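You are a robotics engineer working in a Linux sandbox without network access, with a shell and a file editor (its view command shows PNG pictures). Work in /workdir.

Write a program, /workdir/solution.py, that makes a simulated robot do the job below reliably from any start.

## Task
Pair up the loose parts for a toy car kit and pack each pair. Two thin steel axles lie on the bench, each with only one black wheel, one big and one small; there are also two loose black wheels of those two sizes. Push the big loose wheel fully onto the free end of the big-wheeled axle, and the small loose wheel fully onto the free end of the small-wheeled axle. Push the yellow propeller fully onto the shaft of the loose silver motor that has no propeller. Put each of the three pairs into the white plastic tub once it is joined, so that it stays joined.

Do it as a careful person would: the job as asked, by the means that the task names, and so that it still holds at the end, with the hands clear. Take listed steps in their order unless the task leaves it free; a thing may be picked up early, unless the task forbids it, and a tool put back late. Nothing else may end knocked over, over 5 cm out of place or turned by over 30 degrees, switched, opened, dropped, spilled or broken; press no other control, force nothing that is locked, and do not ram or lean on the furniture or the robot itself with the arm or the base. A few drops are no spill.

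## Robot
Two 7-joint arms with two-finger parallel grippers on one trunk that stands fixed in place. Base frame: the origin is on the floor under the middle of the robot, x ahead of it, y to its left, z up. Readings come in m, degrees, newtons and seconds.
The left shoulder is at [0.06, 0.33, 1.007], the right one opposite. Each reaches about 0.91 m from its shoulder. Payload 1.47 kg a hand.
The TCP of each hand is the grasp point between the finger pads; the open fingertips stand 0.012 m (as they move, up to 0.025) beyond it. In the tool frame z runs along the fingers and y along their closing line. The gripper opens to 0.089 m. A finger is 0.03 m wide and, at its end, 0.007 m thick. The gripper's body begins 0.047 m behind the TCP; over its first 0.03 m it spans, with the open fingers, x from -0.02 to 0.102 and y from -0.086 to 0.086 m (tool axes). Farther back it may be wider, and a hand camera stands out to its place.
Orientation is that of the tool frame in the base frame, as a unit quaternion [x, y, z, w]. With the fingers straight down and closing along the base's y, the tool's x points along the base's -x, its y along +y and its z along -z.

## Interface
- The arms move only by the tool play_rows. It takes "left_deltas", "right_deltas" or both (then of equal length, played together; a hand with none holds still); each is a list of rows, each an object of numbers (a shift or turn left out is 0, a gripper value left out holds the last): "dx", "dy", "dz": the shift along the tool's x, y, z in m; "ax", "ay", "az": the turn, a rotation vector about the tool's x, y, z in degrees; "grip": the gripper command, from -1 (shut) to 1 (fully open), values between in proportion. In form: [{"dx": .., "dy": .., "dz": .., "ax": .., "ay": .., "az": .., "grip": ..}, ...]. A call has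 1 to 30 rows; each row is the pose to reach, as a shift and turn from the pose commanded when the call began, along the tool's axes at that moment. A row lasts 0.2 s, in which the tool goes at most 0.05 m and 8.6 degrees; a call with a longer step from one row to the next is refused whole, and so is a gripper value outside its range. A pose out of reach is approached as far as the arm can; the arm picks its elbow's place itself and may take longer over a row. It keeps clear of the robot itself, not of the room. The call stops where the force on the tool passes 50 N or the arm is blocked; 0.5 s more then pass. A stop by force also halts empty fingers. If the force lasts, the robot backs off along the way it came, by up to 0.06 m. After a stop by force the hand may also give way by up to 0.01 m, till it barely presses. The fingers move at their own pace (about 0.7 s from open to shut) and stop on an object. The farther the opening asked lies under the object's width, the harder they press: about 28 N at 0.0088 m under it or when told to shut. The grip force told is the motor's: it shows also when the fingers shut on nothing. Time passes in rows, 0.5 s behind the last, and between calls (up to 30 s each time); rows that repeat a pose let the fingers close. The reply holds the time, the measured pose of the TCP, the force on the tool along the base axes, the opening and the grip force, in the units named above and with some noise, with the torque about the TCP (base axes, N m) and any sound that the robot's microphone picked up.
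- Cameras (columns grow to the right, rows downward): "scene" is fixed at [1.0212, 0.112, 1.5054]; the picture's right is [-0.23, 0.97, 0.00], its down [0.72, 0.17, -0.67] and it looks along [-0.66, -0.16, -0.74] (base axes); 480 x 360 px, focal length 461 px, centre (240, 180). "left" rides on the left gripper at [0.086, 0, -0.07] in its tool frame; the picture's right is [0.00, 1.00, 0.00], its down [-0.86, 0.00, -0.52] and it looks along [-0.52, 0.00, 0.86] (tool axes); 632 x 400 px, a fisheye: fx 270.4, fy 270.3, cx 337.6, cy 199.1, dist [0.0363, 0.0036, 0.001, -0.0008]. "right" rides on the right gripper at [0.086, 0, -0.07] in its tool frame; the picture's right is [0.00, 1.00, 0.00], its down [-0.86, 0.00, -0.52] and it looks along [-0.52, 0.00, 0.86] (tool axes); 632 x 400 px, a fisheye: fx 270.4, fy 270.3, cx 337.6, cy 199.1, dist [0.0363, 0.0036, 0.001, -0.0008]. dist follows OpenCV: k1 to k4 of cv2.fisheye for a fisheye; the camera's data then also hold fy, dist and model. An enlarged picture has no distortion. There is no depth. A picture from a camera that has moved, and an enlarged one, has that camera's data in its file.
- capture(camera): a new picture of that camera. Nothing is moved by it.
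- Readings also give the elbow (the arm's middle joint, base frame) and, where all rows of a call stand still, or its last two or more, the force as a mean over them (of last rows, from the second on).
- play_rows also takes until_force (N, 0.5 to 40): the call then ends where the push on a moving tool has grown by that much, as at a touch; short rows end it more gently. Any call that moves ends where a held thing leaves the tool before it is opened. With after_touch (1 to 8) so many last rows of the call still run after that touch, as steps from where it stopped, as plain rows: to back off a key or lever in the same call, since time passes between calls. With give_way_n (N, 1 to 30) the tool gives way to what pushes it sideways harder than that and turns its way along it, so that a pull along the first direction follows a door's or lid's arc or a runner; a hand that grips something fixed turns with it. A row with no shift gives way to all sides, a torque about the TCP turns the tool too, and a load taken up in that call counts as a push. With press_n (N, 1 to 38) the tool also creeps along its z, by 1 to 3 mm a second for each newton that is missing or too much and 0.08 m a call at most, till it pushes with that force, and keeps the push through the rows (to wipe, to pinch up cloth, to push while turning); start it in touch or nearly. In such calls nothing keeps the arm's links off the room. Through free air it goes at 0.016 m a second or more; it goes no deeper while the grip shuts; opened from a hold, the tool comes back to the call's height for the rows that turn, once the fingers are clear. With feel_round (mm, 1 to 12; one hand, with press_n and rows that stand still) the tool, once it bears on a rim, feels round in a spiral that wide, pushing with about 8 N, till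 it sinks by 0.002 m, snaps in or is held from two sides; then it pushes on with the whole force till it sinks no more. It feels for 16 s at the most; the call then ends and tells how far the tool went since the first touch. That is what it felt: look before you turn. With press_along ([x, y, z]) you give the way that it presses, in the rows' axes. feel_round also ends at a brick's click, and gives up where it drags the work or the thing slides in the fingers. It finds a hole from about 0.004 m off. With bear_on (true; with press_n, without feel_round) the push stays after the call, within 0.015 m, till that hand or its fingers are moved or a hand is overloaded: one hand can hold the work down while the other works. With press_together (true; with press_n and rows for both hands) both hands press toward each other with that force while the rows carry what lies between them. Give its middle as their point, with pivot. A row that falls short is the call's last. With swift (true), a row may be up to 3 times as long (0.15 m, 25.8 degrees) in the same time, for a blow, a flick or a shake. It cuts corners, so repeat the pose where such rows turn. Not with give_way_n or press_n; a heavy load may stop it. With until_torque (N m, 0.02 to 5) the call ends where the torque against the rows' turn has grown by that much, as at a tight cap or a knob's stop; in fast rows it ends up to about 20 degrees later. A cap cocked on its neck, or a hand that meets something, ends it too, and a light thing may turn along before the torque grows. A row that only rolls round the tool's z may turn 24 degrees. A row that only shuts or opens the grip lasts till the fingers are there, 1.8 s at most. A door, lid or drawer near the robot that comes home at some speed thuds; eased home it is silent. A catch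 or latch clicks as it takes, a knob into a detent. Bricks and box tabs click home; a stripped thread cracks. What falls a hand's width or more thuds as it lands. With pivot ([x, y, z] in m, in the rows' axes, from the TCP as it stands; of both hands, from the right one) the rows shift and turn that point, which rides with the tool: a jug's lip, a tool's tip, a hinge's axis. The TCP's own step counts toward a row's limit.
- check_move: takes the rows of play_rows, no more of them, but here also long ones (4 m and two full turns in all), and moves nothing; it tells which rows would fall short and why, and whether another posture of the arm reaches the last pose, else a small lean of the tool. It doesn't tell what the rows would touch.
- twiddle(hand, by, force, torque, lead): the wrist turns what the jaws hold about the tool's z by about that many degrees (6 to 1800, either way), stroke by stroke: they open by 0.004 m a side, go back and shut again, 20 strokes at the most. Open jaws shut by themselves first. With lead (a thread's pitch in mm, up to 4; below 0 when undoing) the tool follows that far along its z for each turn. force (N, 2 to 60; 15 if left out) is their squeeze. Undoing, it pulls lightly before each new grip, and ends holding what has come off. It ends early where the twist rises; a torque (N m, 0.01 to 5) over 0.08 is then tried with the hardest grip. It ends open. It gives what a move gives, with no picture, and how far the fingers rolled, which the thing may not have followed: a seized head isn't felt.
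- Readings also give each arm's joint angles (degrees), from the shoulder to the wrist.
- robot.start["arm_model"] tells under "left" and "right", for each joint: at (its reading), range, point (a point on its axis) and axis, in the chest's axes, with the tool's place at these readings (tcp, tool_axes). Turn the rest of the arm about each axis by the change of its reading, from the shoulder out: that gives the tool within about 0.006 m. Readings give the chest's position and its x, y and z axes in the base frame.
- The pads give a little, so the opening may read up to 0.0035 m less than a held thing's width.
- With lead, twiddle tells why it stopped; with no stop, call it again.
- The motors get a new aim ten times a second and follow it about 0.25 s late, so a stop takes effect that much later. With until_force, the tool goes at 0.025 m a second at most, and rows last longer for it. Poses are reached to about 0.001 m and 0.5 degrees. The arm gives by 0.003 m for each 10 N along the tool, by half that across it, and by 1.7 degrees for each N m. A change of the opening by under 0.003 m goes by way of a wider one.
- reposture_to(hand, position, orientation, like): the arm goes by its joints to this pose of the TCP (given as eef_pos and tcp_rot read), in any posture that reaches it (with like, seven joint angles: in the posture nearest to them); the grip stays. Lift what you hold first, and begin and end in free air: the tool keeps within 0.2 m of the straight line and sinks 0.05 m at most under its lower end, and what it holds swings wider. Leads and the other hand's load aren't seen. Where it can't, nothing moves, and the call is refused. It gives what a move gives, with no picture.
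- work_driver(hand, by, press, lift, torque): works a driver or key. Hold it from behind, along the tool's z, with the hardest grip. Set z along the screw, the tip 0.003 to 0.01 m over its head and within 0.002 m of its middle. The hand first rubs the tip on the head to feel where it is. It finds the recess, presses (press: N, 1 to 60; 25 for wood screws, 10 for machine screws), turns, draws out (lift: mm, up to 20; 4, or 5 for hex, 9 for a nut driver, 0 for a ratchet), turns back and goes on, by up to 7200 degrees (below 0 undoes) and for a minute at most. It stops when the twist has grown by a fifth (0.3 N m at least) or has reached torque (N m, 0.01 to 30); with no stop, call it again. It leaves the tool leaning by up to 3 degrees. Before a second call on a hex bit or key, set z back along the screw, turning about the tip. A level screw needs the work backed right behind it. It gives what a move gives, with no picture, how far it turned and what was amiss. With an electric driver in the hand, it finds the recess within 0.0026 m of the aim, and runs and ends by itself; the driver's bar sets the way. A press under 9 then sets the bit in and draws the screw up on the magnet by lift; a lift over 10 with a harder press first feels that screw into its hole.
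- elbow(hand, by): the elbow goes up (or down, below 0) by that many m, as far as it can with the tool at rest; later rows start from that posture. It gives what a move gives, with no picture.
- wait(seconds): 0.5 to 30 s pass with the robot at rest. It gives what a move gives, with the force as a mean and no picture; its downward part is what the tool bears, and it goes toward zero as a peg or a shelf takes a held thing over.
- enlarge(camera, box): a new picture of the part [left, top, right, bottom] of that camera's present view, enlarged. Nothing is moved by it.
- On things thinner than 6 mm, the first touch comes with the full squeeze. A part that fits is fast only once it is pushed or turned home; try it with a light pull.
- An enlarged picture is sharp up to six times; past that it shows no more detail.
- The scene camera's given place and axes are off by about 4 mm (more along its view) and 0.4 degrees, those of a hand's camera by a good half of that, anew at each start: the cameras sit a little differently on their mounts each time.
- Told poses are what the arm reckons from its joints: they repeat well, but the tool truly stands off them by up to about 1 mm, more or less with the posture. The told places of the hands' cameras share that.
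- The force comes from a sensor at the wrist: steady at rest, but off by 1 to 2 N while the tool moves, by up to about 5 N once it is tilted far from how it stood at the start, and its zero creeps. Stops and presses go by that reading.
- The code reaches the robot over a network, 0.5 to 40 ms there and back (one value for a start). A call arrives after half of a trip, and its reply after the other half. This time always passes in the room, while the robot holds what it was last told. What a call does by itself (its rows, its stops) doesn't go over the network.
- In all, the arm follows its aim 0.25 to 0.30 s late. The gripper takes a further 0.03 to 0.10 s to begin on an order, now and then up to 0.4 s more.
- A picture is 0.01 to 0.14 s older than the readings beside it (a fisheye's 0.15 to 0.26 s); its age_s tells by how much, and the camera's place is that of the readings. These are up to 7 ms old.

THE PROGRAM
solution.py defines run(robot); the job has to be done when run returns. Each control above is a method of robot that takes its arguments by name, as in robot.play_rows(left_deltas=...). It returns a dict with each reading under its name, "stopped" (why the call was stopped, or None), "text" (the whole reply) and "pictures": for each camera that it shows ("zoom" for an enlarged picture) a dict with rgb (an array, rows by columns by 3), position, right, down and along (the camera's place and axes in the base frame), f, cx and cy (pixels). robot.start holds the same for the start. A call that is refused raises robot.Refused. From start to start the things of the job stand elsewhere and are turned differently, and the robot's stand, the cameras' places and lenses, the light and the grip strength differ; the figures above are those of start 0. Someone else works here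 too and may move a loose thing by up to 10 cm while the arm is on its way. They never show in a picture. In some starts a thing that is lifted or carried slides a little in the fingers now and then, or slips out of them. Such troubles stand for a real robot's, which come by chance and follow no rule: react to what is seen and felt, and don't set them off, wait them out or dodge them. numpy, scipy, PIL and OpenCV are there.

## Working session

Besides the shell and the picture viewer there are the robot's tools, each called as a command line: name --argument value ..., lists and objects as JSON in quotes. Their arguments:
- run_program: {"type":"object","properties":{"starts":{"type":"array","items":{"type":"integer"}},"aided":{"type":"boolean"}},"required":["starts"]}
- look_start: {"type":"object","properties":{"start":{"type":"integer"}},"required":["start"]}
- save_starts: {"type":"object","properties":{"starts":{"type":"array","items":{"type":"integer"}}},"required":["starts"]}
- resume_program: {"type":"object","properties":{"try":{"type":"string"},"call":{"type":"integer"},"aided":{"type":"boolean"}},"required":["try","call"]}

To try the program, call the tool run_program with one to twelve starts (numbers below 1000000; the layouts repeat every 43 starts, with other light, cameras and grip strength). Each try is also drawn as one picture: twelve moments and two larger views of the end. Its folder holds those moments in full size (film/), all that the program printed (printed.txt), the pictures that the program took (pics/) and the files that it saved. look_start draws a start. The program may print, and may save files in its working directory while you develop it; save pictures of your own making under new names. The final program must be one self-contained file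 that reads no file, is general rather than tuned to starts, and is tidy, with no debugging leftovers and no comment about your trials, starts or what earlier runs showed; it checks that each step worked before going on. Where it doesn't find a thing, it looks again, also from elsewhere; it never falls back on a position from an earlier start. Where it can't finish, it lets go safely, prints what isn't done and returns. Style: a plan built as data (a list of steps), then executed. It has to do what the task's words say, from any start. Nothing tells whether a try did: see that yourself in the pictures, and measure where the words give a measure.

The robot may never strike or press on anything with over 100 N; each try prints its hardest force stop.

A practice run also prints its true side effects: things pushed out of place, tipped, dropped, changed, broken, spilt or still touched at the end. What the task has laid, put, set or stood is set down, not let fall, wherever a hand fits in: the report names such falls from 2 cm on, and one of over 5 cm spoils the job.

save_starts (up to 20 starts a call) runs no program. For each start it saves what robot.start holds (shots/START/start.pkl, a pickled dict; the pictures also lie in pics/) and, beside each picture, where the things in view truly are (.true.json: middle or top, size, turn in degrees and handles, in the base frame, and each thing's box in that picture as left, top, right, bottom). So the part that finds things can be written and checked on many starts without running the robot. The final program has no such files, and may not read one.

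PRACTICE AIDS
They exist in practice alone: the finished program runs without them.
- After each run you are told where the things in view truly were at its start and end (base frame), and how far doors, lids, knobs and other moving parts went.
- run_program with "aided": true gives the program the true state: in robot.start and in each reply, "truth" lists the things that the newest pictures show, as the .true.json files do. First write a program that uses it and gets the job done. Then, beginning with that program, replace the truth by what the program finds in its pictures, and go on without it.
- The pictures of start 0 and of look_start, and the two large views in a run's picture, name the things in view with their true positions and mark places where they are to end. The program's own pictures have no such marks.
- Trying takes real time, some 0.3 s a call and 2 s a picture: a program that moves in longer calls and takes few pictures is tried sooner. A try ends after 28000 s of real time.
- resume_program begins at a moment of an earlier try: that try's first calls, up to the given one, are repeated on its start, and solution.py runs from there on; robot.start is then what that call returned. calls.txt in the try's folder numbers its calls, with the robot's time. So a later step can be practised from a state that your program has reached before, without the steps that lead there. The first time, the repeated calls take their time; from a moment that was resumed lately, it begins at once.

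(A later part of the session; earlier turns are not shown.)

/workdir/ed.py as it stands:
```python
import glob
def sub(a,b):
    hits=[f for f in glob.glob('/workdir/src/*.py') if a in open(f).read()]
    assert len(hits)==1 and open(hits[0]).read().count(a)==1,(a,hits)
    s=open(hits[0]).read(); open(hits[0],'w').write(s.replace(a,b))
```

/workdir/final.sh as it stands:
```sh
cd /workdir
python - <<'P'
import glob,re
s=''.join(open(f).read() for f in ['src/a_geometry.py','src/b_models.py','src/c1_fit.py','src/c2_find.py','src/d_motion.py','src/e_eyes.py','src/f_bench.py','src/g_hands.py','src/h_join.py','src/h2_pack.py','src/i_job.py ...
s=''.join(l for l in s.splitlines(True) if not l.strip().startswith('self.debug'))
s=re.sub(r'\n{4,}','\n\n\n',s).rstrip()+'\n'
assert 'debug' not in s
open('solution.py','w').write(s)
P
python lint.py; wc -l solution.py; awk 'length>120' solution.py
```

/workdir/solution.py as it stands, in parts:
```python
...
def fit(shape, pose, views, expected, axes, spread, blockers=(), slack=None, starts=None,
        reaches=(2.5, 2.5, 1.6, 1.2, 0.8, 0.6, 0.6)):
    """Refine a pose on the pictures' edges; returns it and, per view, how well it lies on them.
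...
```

resume_program --try "037_start1014" --call 258 --aided true

```text
start 1014: the program ran to its end; ended at 388 s after 2 calls; force stops 0; side effects: motor is still touched; picture: runs/038_start1014/film.png
truly, at the start (base frame, m): big wheel set middle [0.598, 0.1, 0.798], turned -90.0 degrees; tub for flat batteries middle [0.567, -0.215, 0.815], turned 20.0 degrees; small wheel set middle [0.647, -0.1, 0.794], turned -90.0 degrees; can motor middle [0.637, 0.22, 0.794], turned -90.0 degrees; small pull-off wheel middle [0.54, 0.2, 0.785], turned -90.0 degrees; big pull-off wheel middle [0.54, -0.02, 0.785], turned -90.0 degrees
truly, at the end (base frame, m): big wheel set middle [0.566, -0.199, 0.8], turned -70.0 degrees; tub for flat batteries middle [0.567, -0.215, 0.815], turned 20.0 degrees; small wheel set middle [0.579, -0.229, 0.796], turned -70.0 degrees; can motor middle [0.656, -0.002, 0.898], turned -4.0 degrees; yellow propeller middle [0.661, 0.021, 0.912], turned -150.0 degrees; red switch rocker middle [0.79, 0.085, 0.793], turned to -12.0 degrees (shut -12.0, open 12.0); red rocker switch middle [0.792, 0.085, 0.787], turned -75.0 degrees; big pull-off wheel middle [0.598, -0.187, 0.8], turned -70.0 degrees; tester needle middle [0.867, -0.001, 0.807], turned to 0.0 degrees (shut 0.0, open 80.0); battery test key middle [0.86, 0.06, 0.811], slid to -0.0 (shut 0.0, open 0.003); small pull-off wheel middle [0.611, -0.217, 0.796], turned -70.0 degrees; battery tester middle [0.88, 0.02, 0.795], turned -90.0 degrees; kitchen scale tare button middle [0.779, -0.29, 0.799], slid to -0.0 (shut 0.0, open 0.002); kitchen scale middle [0.865, -0.235, 0.789], turned -90.0 degrees; old block battery middle [0.979, -0.038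, 0.788], turned -59.0 degrees; block battery middle [0.988, 0.038, 0.788], turned -98.0 degrees
truly, parts that move: front car wheels turns from 0 (shut) to 360 (open) degrees: -0.1 at the start, -0.1 to -0.1 on the way, -0.1 at the end; rear car wheels turns from 0 (shut) to 360 (open) degrees: -0.1 at the start, -0.1 to -0.1 on the way, -0.1 at the end; pink car propeller turns from 0 (shut) to 360 (open) degrees: -0 at the start, -0 to -0 on the way, -0 at the end; kitchen scale tare button slides from 0 (shut) to 2 (open) mm: -0 at the start, -0 to -0 on the way, -0 at the end; glue gun trigger turns from 0 (shut) to 26 (open) degrees: -0 at the start, -0 to -0 on the way, -0 at the end; red switch rocker turns from -12 (shut) to 12 (open) degrees: -12 at the start, -12 to -12 on the way, -12 at the end; tester needle turns from 0 (shut) to 80 (open) degrees: 0 at the start, 0 to 0 on the way, 0 at the end; battery test key slides from 0 (shut) to 3 (open) mm: -0 at the start, -0 to -0 on the way, -0 at the end
None [0.6565, -0.0128, 0.9069] [0.675, -0.672, -0.214, -0.217] 0.0272 [0.0, 0.0, -0.6] None
{'name': 'tub for flat batteries', 'centre': [0.567, -0.215, 0.815], 'size': [0.12, 0.09, 0.07], 'yaw': 20.0, 'tilt': 0, 'foot_top_z': [0.78, 0.85]}
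{'name': 'can motor', 'centre': [0.656, -0.002, 0.898], 'size': [0.028, 0.028, 0.057], 'yaw': -4.0, 'tilt': 55, 'foot_top_z': [0.869, 0.927]}
{'name': 'yellow propeller', 'centre': [0.661, 0.021, 0.912], 'size': [0.058, 0.062, 0.01], 'yaw': -150.0, 'tilt': 55, 'foot_top_z': [0.874, 0.949]}
```

resume_program --try "037_start1014" --call 259 --aided true

```text
start 1014: the program ran to its end; ended at 390 s after 2 calls; force stops 0; side effects: motor is still touched; picture: runs/039_start1014/film.png
truly, at the start (base frame, m): big wheel set middle [0.598, 0.1, 0.798], turned -90.0 degrees; tub for flat batteries middle [0.567, -0.215, 0.815], turned 20.0 degrees; small wheel set middle [0.647, -0.1, 0.794], turned -90.0 degrees; can motor middle [0.637, 0.22, 0.794], turned -90.0 degrees; small pull-off wheel middle [0.54, 0.2, 0.785], turned -90.0 degrees; big pull-off wheel middle [0.54, -0.02, 0.785], turned -90.0 degrees
truly, at the end (base frame, m): big wheel set middle [0.566, -0.199, 0.8], turned -70.0 degrees; tub for flat batteries middle [0.567, -0.215, 0.815], turned 20.0 degrees; small wheel set middle [0.579, -0.229, 0.796], turned -70.0 degrees; can motor middle [0.573, -0.206, 0.905], turned 20.0 degrees; yellow propeller middle [0.568, -0.18, 0.903], turned -160.0 degrees; big pull-off wheel middle [0.598, -0.187, 0.8], turned -70.0 degrees; small pull-off wheel middle [0.611, -0.217, 0.796], turned -70.0 degrees; kitchen scale tare button middle [0.779, -0.29, 0.799], slid to -0.0 (shut 0.0, open 0.002); kitchen scale middle [0.865, -0.235, 0.789], turned -90.0 degrees; red switch rocker middle [0.79, 0.085, 0.793], turned to -12.0 degrees (shut -12.0, open 12.0); red rocker switch middle [0.792, 0.085, 0.787], turned -75.0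 degrees; battery tester middle [0.88, 0.02, 0.795], turned -90.0 degrees; battery test key middle [0.86, 0.06, 0.811], slid to -0.0 (shut 0.0, open 0.003); battery clip middle [0.803, 0.399, 0.806], turned -139.0 degrees
truly, parts that move: red switch rocker turns from -12 (shut) to 12 (open) degrees: -12 at the start, -12 to -12 on the way, -12 at the end; battery test key slides from 0 (shut) to 3 (open) mm: -0 at the start, -0 to -0 on the way, -0 at the end; kitchen scale tare button slides from 0 (shut) to 2 (open) mm: -0 at the start, -0 to -0 on the way, -0 at the end; pink car propeller turns from 0 (shut) to 360 (open) degrees: -0 at the start, -0 to -0 on the way, -0 at the end; rear car wheels turns from 0 (shut) to 360 (open) degrees: -0.1 at the start, -0.1 to -0.1 on the way, -0.1 at the end; front car wheels turns from 0 (shut) to 360 (open) degrees: -0.1 at the start, -0.1 to -0.1 on the way, -0.1 at the end
None [0.5744, -0.21, 0.9189] [0.821, -0.571, 0.0, 0.0] 0.0272 [0.0, 0.1, -0.7] None
{'name': 'tub for flat batteries', 'centre': [0.567, -0.215, 0.815], 'size': [0.12, 0.09, 0.07], 'yaw': 20.0, 'tilt': 0, 'foot_top_z': [0.78, 0.85]}
{'name': 'can motor', 'centre': [0.573, -0.206, 0.905], 'size': [0.028, 0.028, 0.057], 'yaw': 20.0, 'tilt': 90, 'foot_top_z': [0.89, 0.921]}
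{'name': 'yellow propeller', 'centre': [0.568, -0.18, 0.903], 'size': [0.058, 0.062, 0.01], 'yaw': -160.0, 'tilt': 90, 'foot_top_z': [0.861, 0.946]}
```

```bash
cd /workdir && cp tmp/solution_037.py solution.py
```

```text
(no output)
```

```bash
cd /workdir && cat > tmp/e.py <<'EOF'
from ed import sub
sub('''        self.rgb, self.pose, self.fisheye = rgb, pose, fisheye
''','''        self.pose, self.fisheye = pose, fisheye
        self.debug = self.rgb = rgb
''')
sub('''        seen, support = fit(hub, guess, [view], expected, expected, (5, 5, 5, 5, 5, 10), blockers)
        self.debug = view, seen, support
''','''        _, support = fit(hub, guess, [view], expected, expected, (5, 5, 5, 5, 5, 10), blockers)
        self.debug = view, _, support
''')
EOF
python - < tmp/e.py && sh final.sh && diff tmp/solution_037.py solution.py; python -c "
print([43*(500+977*i)+k for i,k in enumerate((0,1,2,3,4,5,7,8,9,11,12,14))])
print([43*(700+1277*i)+k for i,k in enumerate((15,17,19,22,24,26,27,29,31,32,33,34))])
print([43*(900+1577*i)+k for i,k in enumerate((36,37,38,39,40,41,42,6,10,13,25,30))])"
```

```text
unused landing {'pose'}
unused set_down {'pose'}
unused top []
unused attrs set()
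1651 solution.py
281c281
<         self.rgb, self.pose, self.fisheye = rgb, pose, fisheye
---
>         self.pose, self.fisheye = pose, fisheye
1342c1342
<         seen, support = fit(hub, guess, [view], expected, expected, (5, 5, 5, 5, 5, 10), blockers)
---
>         _, support = fit(hub, guess, [view], expected, expected, (5, 5, 5, 5, 5, 10), blockers)
[21500, 63512, 105524, 147536, 189548, 231560, 273573, 315585, 357597, 399610, 441622, 483635]
[30115, 85028, 139941, 194855, 249768, 304681, 359593, 414506, 469419, 524331, 579243, 634155]
[38736, 106548, 174360, 242172, 309984, 377796, 445608, 513383, 581198, 649012, 716835, 784651]
```

run_program --starts '[21500,63512,105524,147536,189548,231560,273573,315585,357597,399610,441622,483635]'

```text
start 21500: the program ran to its end; ended at 377 s after 245 calls; force stops 0; side effects: none; picture: runs/040_start21500/film.png
truly, at the start (base frame, m): big wheel set middle [0.598, 0.1, 0.798], turned -90.0 degrees; tub for flat batteries middle [0.543, -0.204, 0.815], turned 92.0 degrees; small wheel set middle [0.647, -0.1, 0.794], turned -90.0 degrees; can motor middle [0.637, 0.22, 0.794], turned -90.0 degrees; big pull-off wheel middle [0.54, -0.02, 0.785], turned -90.0 degrees; small pull-off wheel middle [0.54, 0.2, 0.785], turned -90.0 degrees; yellow propeller middle [0.682, 0.005, 0.785], turned -90.0 degrees
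truly, at the end (base frame, m): big wheel set middle [0.563, -0.2, 0.8], turned 2.0 degrees; tub for flat batteries middle [0.543, -0.205, 0.815], turned 92.0 degrees; small wheel set middle [0.524, -0.201, 0.796], turned 2.0 degrees; can motor middle [0.537, -0.199, 0.809], turned -90.0 degrees; yellow propeller middle [0.511, -0.194, 0.813], turned -81.0 degrees; small pull-off wheel middle [0.523, -0.166, 0.796], turned 2.0 degrees; big pull-off wheel middle [0.562, -0.165, 0.8], turned 2.0 degrees; kitchen scale tare button middle [0.779, -0.29, 0.799], slid to -0.0 (shut 0.0, open 0.002); battery clip middle [0.803, 0.399, 0.806], turned -139.0 degrees
truly, parts that move: red switch rocker turns from -12 (shut) to 12 (open) degrees: -12 at the start, -12 to -12 on the way, -12 at the end; front car wheels turns from 0 (shut) to 360 (open) degrees: -0.1 at the start, -0.1 to -0.1 on the way, -0.1 at the end; pink car propeller turns from 0 (shut) to 360 (open) degrees: -0 at the start, -0 to -0 on the way, -0 at the end; rear car wheels turns from 0 (shut) to 360 (open) degrees: -0.1 at the start, -0.1 to -0.1 on the way, -0.1 at the end; battery test key slides from 0 (shut) to 3 (open) mm: -0 at the start, -0 to -0 on the way, -0 at the end; tester needle turns from 0 (shut) to 80 (open) degrees: 0 at the start, 0 to 0 on the way, 0 at the end; kitchen scale tare button slides from 0 (shut) to 2 (open) mm: -0 at the start, -0 to -0 on the way, -0 at the end; wired switch rocker turns from -12 (shut) to 12 (open) degrees: -12 at the start, -12 to -12 on the way, -12 at the end
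All three pairs are joined and lie in the tub.

start 63512: the program ran to its end; ended at 381 s after 243 calls; force stops 0; side effects: none; picture: runs/040_start63512/film.png
truly, at the start (base frame, m): big wheel set middle [0.598, 0.1, 0.798], turned -90.0 degrees; tub for flat batteries middle [0.583, -0.255, 0.815], turned -126.0 degrees; small wheel set middle [0.648, -0.1, 0.794], turned -90.0 degrees; can motor middle [0.637, 0.22, 0.794], turned -90.0 degrees; small pull-off wheel middle [0.54, 0.2, 0.785], turned -90.0 degrees; big pull-off wheel middle [0.54, -0.02, 0.785], turned -90.0 degrees
truly, at the end (base frame, m): big wheel set middle [0.57, -0.237, 0.8], turned -31.0 degrees; tub for flat batteries middle [0.583, -0.255, 0.815], turned -126.0 degrees; small wheel set middle [0.601, -0.262, 0.796], turned -36.0 degrees; can motor middle [0.583, -0.245, 0.81], turned -129.0 degrees; yellow propeller middle [0.567, -0.225, 0.818], turned -112.0 degrees; big pull-off wheel middle [0.588, -0.208, 0.8], turned -31.0 degrees; small pull-off wheel middle [0.621, -0.234, 0.796], turned -36.0 degrees; kitchen scale tare button middle [0.779, -0.29, 0.799], slid to -0.0 (shut 0.0, open 0.002); battery clip middle [0.803, 0.399, 0.806], turned -139.0 degrees
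truly, parts that move: red switch rocker turns from -12 (shut) to 12 (open) degrees: -12 at the start, -12 to -12 on the way, -12 at the end; front car wheels turns from 0 (shut) to 360 (open) degrees: -0.1 at the start, -0.1 to -0.1 on the way, -0.1 at the end; rear car wheels turns from 0 (shut) to 360 (open) degrees: -0.1 at the start, -0.1 to -0.1 on the way, -0.1 at the end; pink car propeller turns from 0 (shut) to 360 (open) degrees: -0 at the start, -0 to -0 on the way, -0 at the end; battery test key slides from 0 (shut) to 3 (open) mm: -0 at the start, -0 to -0 on the way, -0 at the end; tester needle turns from 0 (shut) to 80 (open) degrees: 0 at the start, 0 to 0 on the way, 0 at the end; kitchen scale tare button slides from 0 (shut) to 2 (open) mm: -0 at the start, -0 to -0 on the way, -0 at the end; wired switch rocker turns from -12 (shut) to 12 (open) degrees: -12 at the start, -12 to -12 on the way, -12 at the end
All three pairs are joined and lie in the tub.

start 105524: the program ran to its end; ended at 384 s after 240 calls; force stops 0; side effects: none; picture: runs/040_start105524/film.png
truly, at the start (base frame, m): big wheel set middle [0.598, 0.15, 0.798], turned -90.0 degrees; tub for flat batteries middle [0.606, -0.212, 0.815], turned 156.0 degrees; small wheel set middle [0.647, -0.05, 0.794], turned -90.0 degrees; can motor middle [0.637, 0.27, 0.794], turned -90.0 degrees; small pull-off wheel middle [0.54, 0.25, 0.785], turned -90.0 degrees; big pull-off wheel middle [0.54, 0.03, 0.785], turned -90.0 degrees
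truly, at the end (base frame, m): big wheel set middle [0.61, -0.191, 0.8], turned 67.0 degrees; tub for flat batteries middle [0.606, -0.212, 0.815], turned 156.0 degrees; small wheel set middle [0.599, -0.223, 0.796], turned 66.0 degrees; can motor middle [0.6, -0.203, 0.814], turned -27.0 degrees; yellow propeller middle [0.585, -0.225, 0.811], turned -28.0 degrees; small pull-off wheel middle [0.568, -0.209, 0.796], turned 66.0 degrees; big pull-off wheel middle [0.578, -0.178, 0.8], turned 67.0 degrees
truly, parts that move: front car wheels turns from 0 (shut) to 360 (open) degrees: -0.1 at the start, -0.1 to -0.1 on the way, -0.1 at the end; rear car wheels turns from 0 (shut) to 360 (open) degrees: -0.1 at the start, -0.1 to -0.1 on the way, -0.1 at the end; pink car propeller turns from 0 (shut) to 360 (open) degrees: -0 at the start, -0 to -0 on the way, -0 at the end; tester needle turns from 0 (shut) to 80 (open) degrees: 0 at the start, 0 to 0 on the way, 0 at the end; battery test key slides from 0 (shut) to 3 (open) mm: -0 at the start, -0 to -0 on the way, -0 at the end; red switch rocker turns from -12 (shut) to 12 (open) degrees: -12 at the start, -12 to -12 on the way, -12 at the end; kitchen scale tare button slides from 0 (shut) to 2 (open) mm: -0 at the start, -0 to -0 on the way, -0 at the end; wired switch rocker turns from -12 (shut) to 12 (open) degrees: -12 at the start, -12 to -12 on the way, -12 at the end
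All three pairs are joined and lie in the tub.

start 147536: the program ran to its end; ended at 400 s after 253 calls; force stops 0; side effects: none; picture: runs/040_start147536/film.png
truly, at the start (base frame, m): big wheel set middle [0.648, 0.15, 0.798], turned -90.0 degrees; tub for flat batteries middle [0.723, -0.225, 0.815], turned 76.0 degrees; small wheel set middle [0.697, -0.05, 0.794], turned -90.0 degrees; can motor middle [0.687, 0.27, 0.794], turned -90.0 degrees; small pull-off wheel middle [0.59, 0.25, 0.785], turned -90.0 degrees; big pull-off wheel middle [0.59, 0.03, 0.785], turned -90.0 degrees
truly, at the end (base frame, m): big wheel set middle [0.711, -0.222, 0.8], turned -13.0 degrees; tub for flat batteries middle [0.723, -0.225, 0.815], turned 76.0 degrees; small wheel set middle [0.745, -0.221, 0.796], turned -13.0 degrees; can motor middle [0.729, -0.222, 0.812], turned -111.0 degrees; yellow propeller middle [0.706, -0.212, 0.819], turned -120.0 degrees; big pull-off wheel middle [0.719, -0.189, 0.8], turned -13.0 degrees
truly, parts that move: front car wheels turns from 0 (shut) to 360 (open) degrees: -0.1 at the start, -0.1 to -0.1 on the way, -0.1 at the end; rear car wheels turns from 0 (shut) to 360 (open) degrees: -0.1 at the start, -0.1 to -0.1 on the way, -0.1 at the end; pink car propeller turns from 0 (shut) to 360 (open) degrees: -0 at the start, -0 to -0 on the way, -0 at the end; red switch rocker turns from -12 (shut) to 12 (open) degrees: -12 at the start, -12 to -12 on the way, -12 at the end; battery test key slides from 0 (shut) to 3 (open) mm: -0 at the start, -0 to -0 on the way, -0 at the end; kitchen scale tare button slides from 0 (shut) to 2 (open) mm: -0 at the start, -0 to -0 on the way, -0 at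 the end; wired switch rocker turns from -12 (shut) to 12 (open) degrees: -12 at the start, -12 to -12 on the way, -12 at the end
All three pairs are joined and lie in the tub.

start 189548: the program ran to its end; ended at 636 s after 412 calls; force stops 0; side effects: none; picture: runs/040_start189548/film.png
truly, at the start (base frame, m): big wheel set middle [0.598, 0.1, 0.798], turned -90.0 degrees; tub for flat batteries middle [0.542, -0.256, 0.815], turned -19.0 degrees; small wheel set middle [0.647, -0.1, 0.794], turned -90.0 degrees; can motor middle [0.637, 0.22, 0.794], turned -90.0 degrees; big pull-off wheel middle [0.54, -0.02, 0.785], turned -90.0 degrees; small pull-off wheel middle [0.54, 0.2, 0.785], turned -90.0 degrees
truly, at the end (base frame, m): big wheel set middle [0.545, -0.232, 0.8], turned 71.0 degrees; tub for flat batteries middle [0.542, -0.256, 0.815], turned -19.0 degrees; small wheel set middle [0.533, -0.266, 0.796], turned 72.0 degrees; can motor middle [0.535, -0.255, 0.809], turned -22.0 degrees; yellow propeller middle [0.527, -0.278, 0.818], turned -49.0 degrees; small pull-off wheel middle [0.5, -0.255, 0.796], turned 72.0 degrees; big pull-off wheel middle [0.513, -0.221, 0.8], turned 71.0 degrees; kitchen scale tare button middle [0.779, -0.29, 0.799], slid to -0.0 (shut 0.0, open 0.002); battery clip middle [0.803, 0.399, 0.806], turned -139.0 degrees
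truly, parts that move: front car wheels turns from 0 (shut) to 360 (open) degrees: -0.1 at the start, -0.1 to -0.1 on the way, -0.1 at the end; rear car wheels turns from 0 (shut) to 360 (open) degrees: -0.1 at the start, -0.1 to -0.1 on the way, -0.1 at the end; pink car propeller turns from 0 (shut) to 360 (open) degrees: -0 at the start, -0 to -0 on the way, -0 at the end; red switch rocker turns from -12 (shut) to 12 (open) degrees: -12 at the start, -12 to -12 on the way, -12 at the end; battery test key slides from 0 (shut) to 3 (open) mm: -0 at the start, -0 to -0 on the way, -0 at the end; tester needle turns from 0 (shut) to 80 (open) degrees: 0 at the start, 0 to 0 on the way, 0 at the end; kitchen scale tare button slides from 0 (shut) to 2 (open) mm: -0 at the start, -0 to -0 on the way, -0 at the end; wired switch rocker turns from -12 (shut) to 12 (open) degrees: -12 at the start, -12 to -12 on the way, -12 at the end
join and pack the motor with propeller: the motor is no longer where it was
join and pack the motor with propeller: the motor is not held properly
join and pack the motor with propeller: stopped in row 7 (left hand): the held thing left the tool; the commanded pose is now the measured one
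join and pack the motor with propeller: stopped in row 13 (left hand): the held thing left the tool; the commanded pose is now the measured one
All three pairs are joined and lie in the tub.

start 231560: the program ran to its end; ended at 505 s after 336 calls; force stops 0; side effects: none; picture: runs/040_start231560/film.png
truly, at the start (base frame, m): big wheel set middle [0.648, 0.1, 0.798], turned -90.0 degrees; tub for flat batteries middle [0.719, -0.22, 0.815], turned 80.0 degrees; small wheel set middle [0.697, -0.1, 0.794], turned -90.0 degrees; can motor middle [0.687, 0.22, 0.794], turned -90.0 degrees; big pull-off wheel middle [0.59, -0.02, 0.785], turned -90.0 degrees; small pull-off wheel middle [0.59, 0.2, 0.785], turned -90.0 degrees
truly, at the end (base frame, m): big wheel set middle [0.705, -0.215, 0.8], turned -4.0 degrees; tub for flat batteries middle [0.719, -0.22, 0.815], turned 80.0 degrees; small wheel set middle [0.74, -0.217, 0.796], turned -10.0 degrees; can motor middle [0.723, -0.212, 0.812], turned 65.0 degrees; yellow propeller middle [0.698, -0.205, 0.819], turned -112.0 degrees; big pull-off wheel middle [0.707, -0.181, 0.8], turned -4.0 degrees; small pull-off wheel middle [0.746, -0.183, 0.796], turned -10.0 degrees
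truly, parts that move: red switch rocker turns from -12 (shut) to 12 (open) degrees: -12 at the start, -12 to -12 on the way, -12 at the end; front car wheels turns from 0 (shut) to 360 (open) degrees: -0.1 at the start, -0.1 to -0.1 on the way, -0.1 at the end; rear car wheels turns from 0 (shut) to 360 (open) degrees: -0.1 at the start, -0.1 to -0.1 on the way, -0.1 at the end; pink car propeller turns from 0 (shut) to 360 (open) degrees: -0 at the start, -0 to -0 on the way, -0 at the end; battery test key slides from 0 (shut) to 3 (open) mm: -0 at the start, -0 to -0 on the way, -0 at the end; kitchen scale tare button slides from 0 (shut) to 2 (open) mm: -0 at the start, -0 to -0 on the way, -0 at the end; wired switch rocker turns from -12 (shut) to 12 (open) degrees: -12 at the start, -12 to -12 on the way, -12 at the end
join and pack the motor with propeller: stopped in row 2 (left hand): the held thing left the tool; the commanded pose is now the measured one
join and pack the motor with propeller: the motor is no longer where it was
All three pairs are joined and lie in the tub.

start 273573: the program ran to its end; ended at 666 s after 415 calls; force stops 0; side effects: none; picture: runs/040_start273573/film.png
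truly, at the start (base frame, m): big wheel set middle [0.598, 0.05, 0.798], turned -90.0 degrees; tub for flat batteries middle [0.563, -0.247, 0.815], turned -173.0 degrees; small wheel set middle [0.647, -0.15, 0.794], turned -90.0 degrees; can motor middle [0.637, 0.17, 0.794], turned -90.0 degrees; big pull-off wheel middle [0.54, -0.07, 0.785], turned -90.0 degrees; small pull-off wheel middle [0.54, 0.15, 0.785], turned -90.0 degrees
truly, at the end (base frame, m): big wheel set middle [0.571, -0.223, 0.8], turned 100.0 degrees; tub for flat batteries middle [0.563, -0.247, 0.815], turned -173.0 degrees; small wheel set middle [0.579, -0.274, 0.796], turned -83.0 degrees; can motor middle [0.584, -0.236, 0.811], turned -95.0 degrees; big pull-off wheel middle [0.537, -0.229, 0.8], turned 100.0 degrees; yellow propeller middle [0.588, -0.261, 0.805], turned 13.0 degrees; small pull-off wheel middle [0.613, -0.27, 0.796], turned -83.0 degrees; kitchen scale tare button middle [0.779, -0.34, 0.799], slid to -0.0 (shut 0.0, open 0.002); battery clip middle [0.803, 0.349, 0.806], turned -139.0 degrees
truly, parts that move: front car wheels turns from 0 (shut) to 360 (open) degrees: -0.1 at the start, -0.1 to -0.1 on the way, -0.1 at the end; rear car wheels turns from 0 (shut) to 360 (open) degrees: -0.1 at the start, -0.1 to -0.1 on the way, -0.1 at the end; pink car propeller turns from 0 (shut) to 360 (open) degrees: -0 at the start, -0 to -0 on the way, -0 at the end; red switch rocker turns from -12 (shut) to 12 (open) degrees: -12 at the start, -12 to -12 on the way, -12 at the end; battery test key slides from 0 (shut) to 3 (open) mm: -0 at the start, -0 to -0 on the way, -0 at the end; kitchen scale tare button slides from 0 (shut) to 2 (open) mm: -0 at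 the start, -0 to -0 on the way, -0 at the end; tester needle turns from 0 (shut) to 80 (open) degrees: 0 at the start, 0 to 0 on the way, 0 at the end; wired switch rocker turns from -12 (shut) to 12 (open) degrees: -12 at the start, -12 to -12 on the way, -12 at the end
join and pack the motor with propeller: stopped in row 8 (right hand): the held thing left the tool; the commanded pose is now the measured one
join and pack the motor with propeller: stopped in row 12 (left hand): the held thing left the tool; the commanded pose is now the measured one
join and pack the motor with propeller: stopped in row 2 (left hand): the held thing left the tool; the commanded pose is now the measured one
All three pairs are joined and lie in the tub.

start 315585: the program ran to its end; ended at 397 s after 244 calls; force stops 0; side effects: none; picture: runs/040_start315585/film.png
truly, at the start (base frame, m): big wheel set middle [0.598, 0.05, 0.798], turned -90.0 degrees; tub for flat batteries middle [0.58, -0.316, 0.815], turned 42.0 degrees; small wheel set middle [0.647, -0.15, 0.794], turned -90.0 degrees; can motor middle [0.637, 0.17, 0.794], turned -90.0 degrees; small pull-off wheel middle [0.54, 0.15, 0.785], turned -90.0 degrees; big pull-off wheel middle [0.54, -0.07, 0.785], turned -90.0 degrees; yellow propeller middle [0.682, -0.045, 0.785], turned -90.0 degrees
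truly, at the end (base frame, m): big wheel set middle [0.57, -0.303, 0.8], turned -44.0 degrees; tub for flat batteries middle [0.58, -0.316, 0.815], turned 42.0 degrees; small wheel set middle [0.597, -0.325, 0.796], turned -49.0 degrees; can motor middle [0.587, -0.312, 0.812], turned -142.0 degrees; yellow propeller middle [0.572, -0.291, 0.819], turned -151.0 degrees; big pull-off wheel middle [0.594, -0.278, 0.8], turned -44.0 degrees; small pull-off wheel middle [0.622, -0.302, 0.796], turned -49.0 degrees; kitchen scale tare button middle [0.779, -0.34, 0.799], slid to -0.0 (shut 0.0, open 0.002); battery clip middle [0.803, 0.349, 0.806], turned -139.0 degrees
truly, parts that move: front car wheels turns from 0 (shut) to 360 (open) degrees: -0.1 at the start, -0.1 to -0.1 on the way, -0.1 at the end; pink car propeller turns from 0 (shut) to 360 (open) degrees: -0 at the start, -0 to -0 on the way, -0 at the end; rear car wheels turns from 0 (shut) to 360 (open) degrees: -0.1 at the start, -0.1 to -0.1 on the way, -0.1 at the end; red switch rocker turns from -12 (shut) to 12 (open) degrees: -12 at the start, -12 to -12 on the way, -12 at the end; battery test key slides from 0 (shut) to 3 (open) mm: -0 at the start, -0 to -0 on the way, -0 at the end; kitchen scale tare button slides from 0 (shut) to 2 (open) mm: -0 at the start, -0 to -0 on the way, -0 at the end; tester needle turns from 0 (shut) to 80 (open) degrees: 0 at the start, 0 to 0 on the way, 0 at the end; wired switch rocker turns from -12 (shut) to 12 (open) degrees: -12 at the start, -12 to -12 on the way, -12 at the end
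All three pairs are joined and lie in the tub.

start 357597: the program ran to its end; ended at 399 s after 251 calls; force stops 0; side effects: none; picture: runs/040_start357597/film.png
truly, at the start (base frame, m): big wheel set middle [0.598, 0.05, 0.798], turned -90.0 degrees; tub for flat batteries middle [0.624, -0.261, 0.815], turned -121.0 degrees; small wheel set middle [0.647, -0.15, 0.794], turned -90.0 degrees; can motor middle [0.637, 0.17, 0.794], turned -90.0 degrees; small pull-off wheel middle [0.54, 0.15, 0.785], turned -90.0 degrees; big pull-off wheel middle [0.54, -0.07, 0.785], turned -90.0 degrees
truly, at the end (base frame, m): big wheel set middle [0.611, -0.253, 0.8], turned -24.0 degrees; tub for flat batteries middle [0.624, -0.261, 0.815], turned -121.0 degrees; small wheel set middle [0.646, -0.269, 0.796], turned -30.0 degrees; can motor middle [0.628, -0.256, 0.812], turned -125.0 degrees; yellow propeller middle [0.607, -0.241, 0.818], turned -131.0 degrees; big pull-off wheel middle [0.625, -0.221, 0.8], turned -24.0 degrees; small pull-off wheel middle [0.664, -0.239, 0.796], turned -30.0 degrees; kitchen scale tare button middle [0.779, -0.34, 0.799], slid to -0.0 (shut 0.0, open 0.002); battery clip middle [0.803, 0.349, 0.806], turned -139.0 degrees
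truly, parts that move: front car wheels turns from 0 (shut) to 360 (open) degrees: -0.1 at the start, -0.1 to -0.1 on the way, -0.1 at the end; rear car wheels turns from 0 (shut) to 360 (open) degrees: -0.1 at the start, -0.1 to -0.1 on the way, -0.1 at the end; pink car propeller turns from 0 (shut) to 360 (open) degrees: -0 at the start, -0 to -0 on the way, -0 at the end; red switch rocker turns from -12 (shut) to 12 (open) degrees: -12 at the start, -12 to -12 on the way, -12 at the end; battery test key slides from 0 (shut) to 3 (open) mm: -0 at the start, -0 to -0 on the way, -0 at the end; kitchen scale tare button slides from 0 (shut) to 2 (open) mm: -0 at the start, -0 to -0 on the way, -0 at the end; tester needle turns from 0 (shut) to 80 (open) degrees: 0 at the start, 0 to 0 on the way, 0 at the end; wired switch rocker turns from -12 (shut) to 12 (open) degrees: -12 at the start, -12 to -12 on the way, -12 at the end
All three pairs are joined and lie in the tub.

start 399610: the program ran to its end; ended at 417 s after 282 calls; force stops 0; side effects: none; picture: runs/040_start399610/film.png
truly, at the start (base frame, m): big wheel set middle [0.648, 0.1, 0.798], turned -90.0 degrees; tub for flat batteries middle [0.671, -0.27, 0.815], turned 44.0 degrees; small wheel set middle [0.697, -0.1, 0.794], turned -90.0 degrees; can motor middle [0.687, 0.22, 0.794], turned -90.0 degrees; small pull-off wheel middle [0.59, 0.2, 0.785], turned -90.0 degrees; big pull-off wheel middle [0.59, -0.02, 0.785], turned -90.0 degrees
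truly, at the end (base frame, m): big wheel set middle [0.656, -0.251, 0.8], turned -42.0 degrees; tub for flat batteries middle [0.67, -0.269, 0.815], turned 44.0 degrees; small wheel set middle [0.684, -0.28, 0.796], turned -46.0 degrees; can motor middle [0.667, -0.262, 0.81], turned -141.0 degrees; yellow propeller middle [0.648, -0.244, 0.816], turned 30.0 degrees; big pull-off wheel middle [0.679, -0.226, 0.8], turned -42.0 degrees; small pull-off wheel middle [0.708, -0.256, 0.796], turned -46.0 degrees
truly, parts that move: front car wheels turns from 0 (shut) to 360 (open) degrees: -0.1 at the start, -0.1 to -0.1 on the way, -0.1 at the end; rear car wheels turns from 0 (shut) to 360 (open) degrees: -0.1 at the start, -0.1 to -0.1 on the way, -0.1 at the end; pink car propeller turns from 0 (shut) to 360 (open) degrees: -0 at the start, -0 to -0 on the way, -0 at the end; red switch rocker turns from -12 (shut) to 12 (open) degrees: -12 at the start, -12 to -12 on the way, -12 at the end; battery test key slides from 0 (shut) to 3 (open) mm: -0 at the start, -0 to -0 on the way, -0 at the end; kitchen scale tare button slides from 0 (shut) to 2 (open) mm: -0 at the start, -0 to -0 on the way, -0 at the end; wired switch rocker turns from -12 (shut) to 12 (open) degrees: -12 at the start, -12 to -12 on the way, -12 at the end; vice screw bar turns from 0 (shut) to 200 (open) degrees: 0 at the start, 0 to 0 on the way, 0 at the end
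join and pack the motor with propeller: stopped in row 19 (left hand): the held thing left the tool; the commanded pose is now the measured one
All three pairs are joined and lie in the tub.

start 441622: the program ran to its end; ended at 388 s after 244 calls; force stops 0; side effects: none; picture: runs/040_start441622/film.png
truly, at the start (base frame, m): big wheel set middle [0.598, 0.1, 0.798], turned -90.0 degrees; tub for flat batteries middle [0.666, -0.261, 0.815], turned 154.0 degrees; small wheel set middle [0.647, -0.1, 0.794], turned -90.0 degrees; can motor middle [0.637, 0.22, 0.794], turned -90.0 degrees; small pull-off wheel middle [0.54, 0.2, 0.785], turned -90.0 degrees; big pull-off wheel middle [0.54, -0.02, 0.785], turned -90.0 degrees; yellow propeller middle [0.682, 0.005, 0.785], turned -90.0 degrees
truly, at the end (base frame, m): big wheel set middle [0.677, -0.243, 0.8], turned 64.0 degrees; tub for flat batteries middle [0.67, -0.264, 0.815], turned 155.0 degrees; small wheel set middle [0.654, -0.279, 0.796], turned 70.0 degrees; can motor middle [0.663, -0.265, 0.808], turned -32.0 degrees; small pull-off wheel middle [0.622, -0.267, 0.796], turned -109.0 degrees; yellow propeller middle [0.645, -0.284, 0.812], turned -24.0 degrees; big pull-off wheel middle [0.646, -0.228, 0.8], turned 64.0 degrees; kitchen scale tare button middle [0.779, -0.29, 0.799], slid to -0.0 (shut 0.0, open 0.002); battery clip middle [0.803, 0.399, 0.806], turned -139.0 degrees
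truly, parts that move: front car wheels turns from 0 (shut) to 360 (open) degrees: -0.1 at the start, -0.1 to -0.1 on the way, -0.1 at the end; pink car propeller turns from 0 (shut) to 360 (open) degrees: -0 at the start, -0 to -0 on the way, -0 at the end; rear car wheels turns from 0 (shut) to 360 (open) degrees: -0.1 at the start, -0.1 to -0.1 on the way, -0.1 at the end; red switch rocker turns from -12 (shut) to 12 (open) degrees: -12 at the start, -12 to -12 on the way, -12 at the end; battery test key slides from 0 (shut) to 3 (open) mm: -0 at the start, -0 to -0 on the way, -0 at the end; tester needle turns from 0 (shut) to 80 (open) degrees: 0 at the start, 0 to 0 on the way, 0 at the end; kitchen scale tare button slides from 0 (shut) to 2 (open) mm: -0 at the start, -0 to -0 on the way, -0 at the end; wired switch rocker turns from -12 (shut) to 12 (open) degrees: -12 at the start, -12 to -12 on the way, -12 at the end
All three pairs are joined and lie in the tub.

start 483635: the program ran to its end; ended at 391 s after 244 calls; force stops 0; side effects: none; picture: runs/040_start483635/film.png
truly, at the start (base frame, m): big wheel set middle [0.648, 0.15, 0.798], turned -90.0 degrees; tub for flat batteries middle [0.608, -0.182, 0.815], turned 144.0 degrees; small wheel set middle [0.697, -0.05, 0.794], turned -90.0 degrees; can motor middle [0.687, 0.27, 0.794], turned -90.0 degrees; big pull-off wheel middle [0.59, 0.03, 0.785], turned -90.0 degrees; small pull-off wheel middle [0.59, 0.25, 0.785], turned -90.0 degrees; yellow propeller middle [0.732, 0.055, 0.785], turned -90.0 degrees
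truly, at the end (base frame, m): big wheel set middle [0.616, -0.164, 0.8], turned 54.0 degrees; tub for flat batteries middle [0.608, -0.182, 0.815], turned 144.0 degrees; small wheel set middle [0.596, -0.194, 0.796], turned 58.0 degrees; can motor middle [0.599, -0.182, 0.81], turned -38.0 degrees; yellow propeller middle [0.584, -0.202, 0.818], turned -65.0 degrees; small pull-off wheel middle [0.567, -0.175, 0.796], turned 58.0 degrees; big pull-off wheel middle [0.588, -0.144, 0.8], turned 54.0 degrees
truly, parts that move: front car wheels turns from 0 (shut) to 360 (open) degrees: -0.1 at the start, -0.1 to -0.1 on the way, -0.1 at the end; rear car wheels turns from 0 (shut) to 360 (open) degrees: -0.1 at the start, -0.1 to -0.1 on the way, -0.1 at the end; pink car propeller turns from 0 (shut) to 360 (open) degrees: -0 at the start, -0 to -0 on the way, -0 at the end; battery test key slides from 0 (shut) to 3 (open) mm: -0 at the start, -0 to -0 on the way, -0 at the end; red switch rocker turns from -12 (shut) to 12 (open) degrees: -12 at the start, -12 to -12 on the way, -12 at the end; kitchen scale tare button slides from 0 (shut) to 2 (open) mm: -0 at the start, -0 to -0 on the way, -0 at the end; wired switch rocker turns from -12 (shut) to 12 (open) degrees: -12 at the start, -12 to -12 on the way, -12 at the end
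All three pairs are joined and lie in the tub.
```

```bash
cd /workdir && cat > tmp/v2.py <<'EOF'
import numpy as np
D={21500:((543,-205,92),(563,-200,800),(562,-165,800),(524,-201,796),(523,-166,796),(537,-199,809),(511,-194,813)),
63512:((583,-255,-126),(570,-237,800),(588,-208,800),(601,-262,796),(621,-234,796),(583,-245,810),(567,-225,818)),
105524:((606,-212,156),(610,-191,800),(578,-178,800),(599,-223,796),(568,-209,796),(600,-203,814),(585,-225,811)),
147536:((723,-225,76),(711,-222,800),(719,-189,800),(745,-221,796),(np.nan,)*3,(729,-222,812),(706,-212,819)),
189548:((542,-256,-19),(545,-232,800),(513,-221,800),(533,-266,796),(500,-255,796),(535,-255,809),(527,-278,818)),
231560:((719,-220,80),(705,-215,800),(707,-181,800),(740,-217,796),(746,-183,796),(723,-212,812),(698,-205,819)),
273573:((563,-247,-173),(571,-223,800),(537,-229,800),(579,-274,796),(613,-270,796),(584,-236,811),(588,-261,805)),
315585:((580,-316,42),(570,-303,800),(594,-278,800),(597,-325,796),(622,-302,796),(587,-312,812),(572,-291,819)),
357597:((624,-261,-121),(611,-253,800),(625,-221,800),(646,-269,796),(664,-239,796),(628,-256,812),(607,-241,818)),
399610:((670,-269,44),(656,-251,800),(679,-226,800),(684,-280,796),(708,-256,796),(667,-262,810),(648,-244,816)),
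441622:((670,-264,155),(677,-243,800),(646,-228,800),(654,-279,796),(622,-267,796),(663,-265,808),(645,-284,812)),
483635:((608,-182,144),(616,-164,800),(588,-144,800),(596,-194,796),(567,-175,796),(599,-182,810),(584,-202,818))}
for k,(t,*p) in D.items():
    p=np.array(p,float); a=np.radians(t[2]); R=np.array([[np.cos(a),np.sin(a)],[-np.sin(a),np.cos(a)]])
    l=np.nanmax(np.abs((p[:,:2]-t[:2])@R.T),0)
    print(k,np.linalg.norm(p[::2]-p[1::2],axis=1).round(1),'farthest in tub',l.round(),'top z',np.nanmax(p[:,2]))
EOF
python - < tmp/v2.py; cat > ends.py <<'EOF'
import cv2,glob,numpy as np,sys
ims=[]
for r in sorted(glob.glob(f'runs/{sys.argv[1]}_start*')):
    f=sorted(glob.glob(r+'/pics/*_zoom.png'))[-1]
    im=cv2.resize(cv2.imread(f),(340,340)); im=((im/255.)**.7*255).astype('u1'); cv2.putText(im,r.split('start')[-1],(5,20),0,0.6,(0,255,0),2); ims.append(im)
ims+=[ims[0]*0]*(-len(ims)%4)
cv2.imwrite('tmp/m.png',np.vstack([np.hstack(ims[i:i+4]) for i in range(0,len(ims),4)]))
EOF
python ends.py 040
```

```text
21500 [35.  35.  26.8] farthest in tub [40. 32.] top z 813.0
63512 [34.1 34.4 26.8] farthest in tub [41. 31.] top z 818.0
105524 [34.5 34.  26.8] farthest in tub [39. 21.] top z 814.0
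147536 [34. nan 26.] farthest in tub [34. 20.] top z 819.0
189548 [33.8 34.8 26. ] farthest in tub [40. 26.] top z 818.0
231560 [34.1 34.5 26.9] farthest in tub [41. 23.] top z 819.0
273573 [34.5 34.2 26. ] farthest in tub [47. 29.] top z 811.0
315585 [34.7 34.  26.7] farthest in tub [41. 24.] top z 819.0
357597 [34.9 35.  26.5] farthest in tub [39. 25.] top z 818.0
399610 [34.  33.9 26.9] farthest in tub [36. 33.] top z 816.0
441622 [34.4 34.2 26.5] farthest in tub [42. 29.] top z 812.0
483635 [34.4 34.7 26.2] farthest in tub [39. 30.] top z 818.0
```

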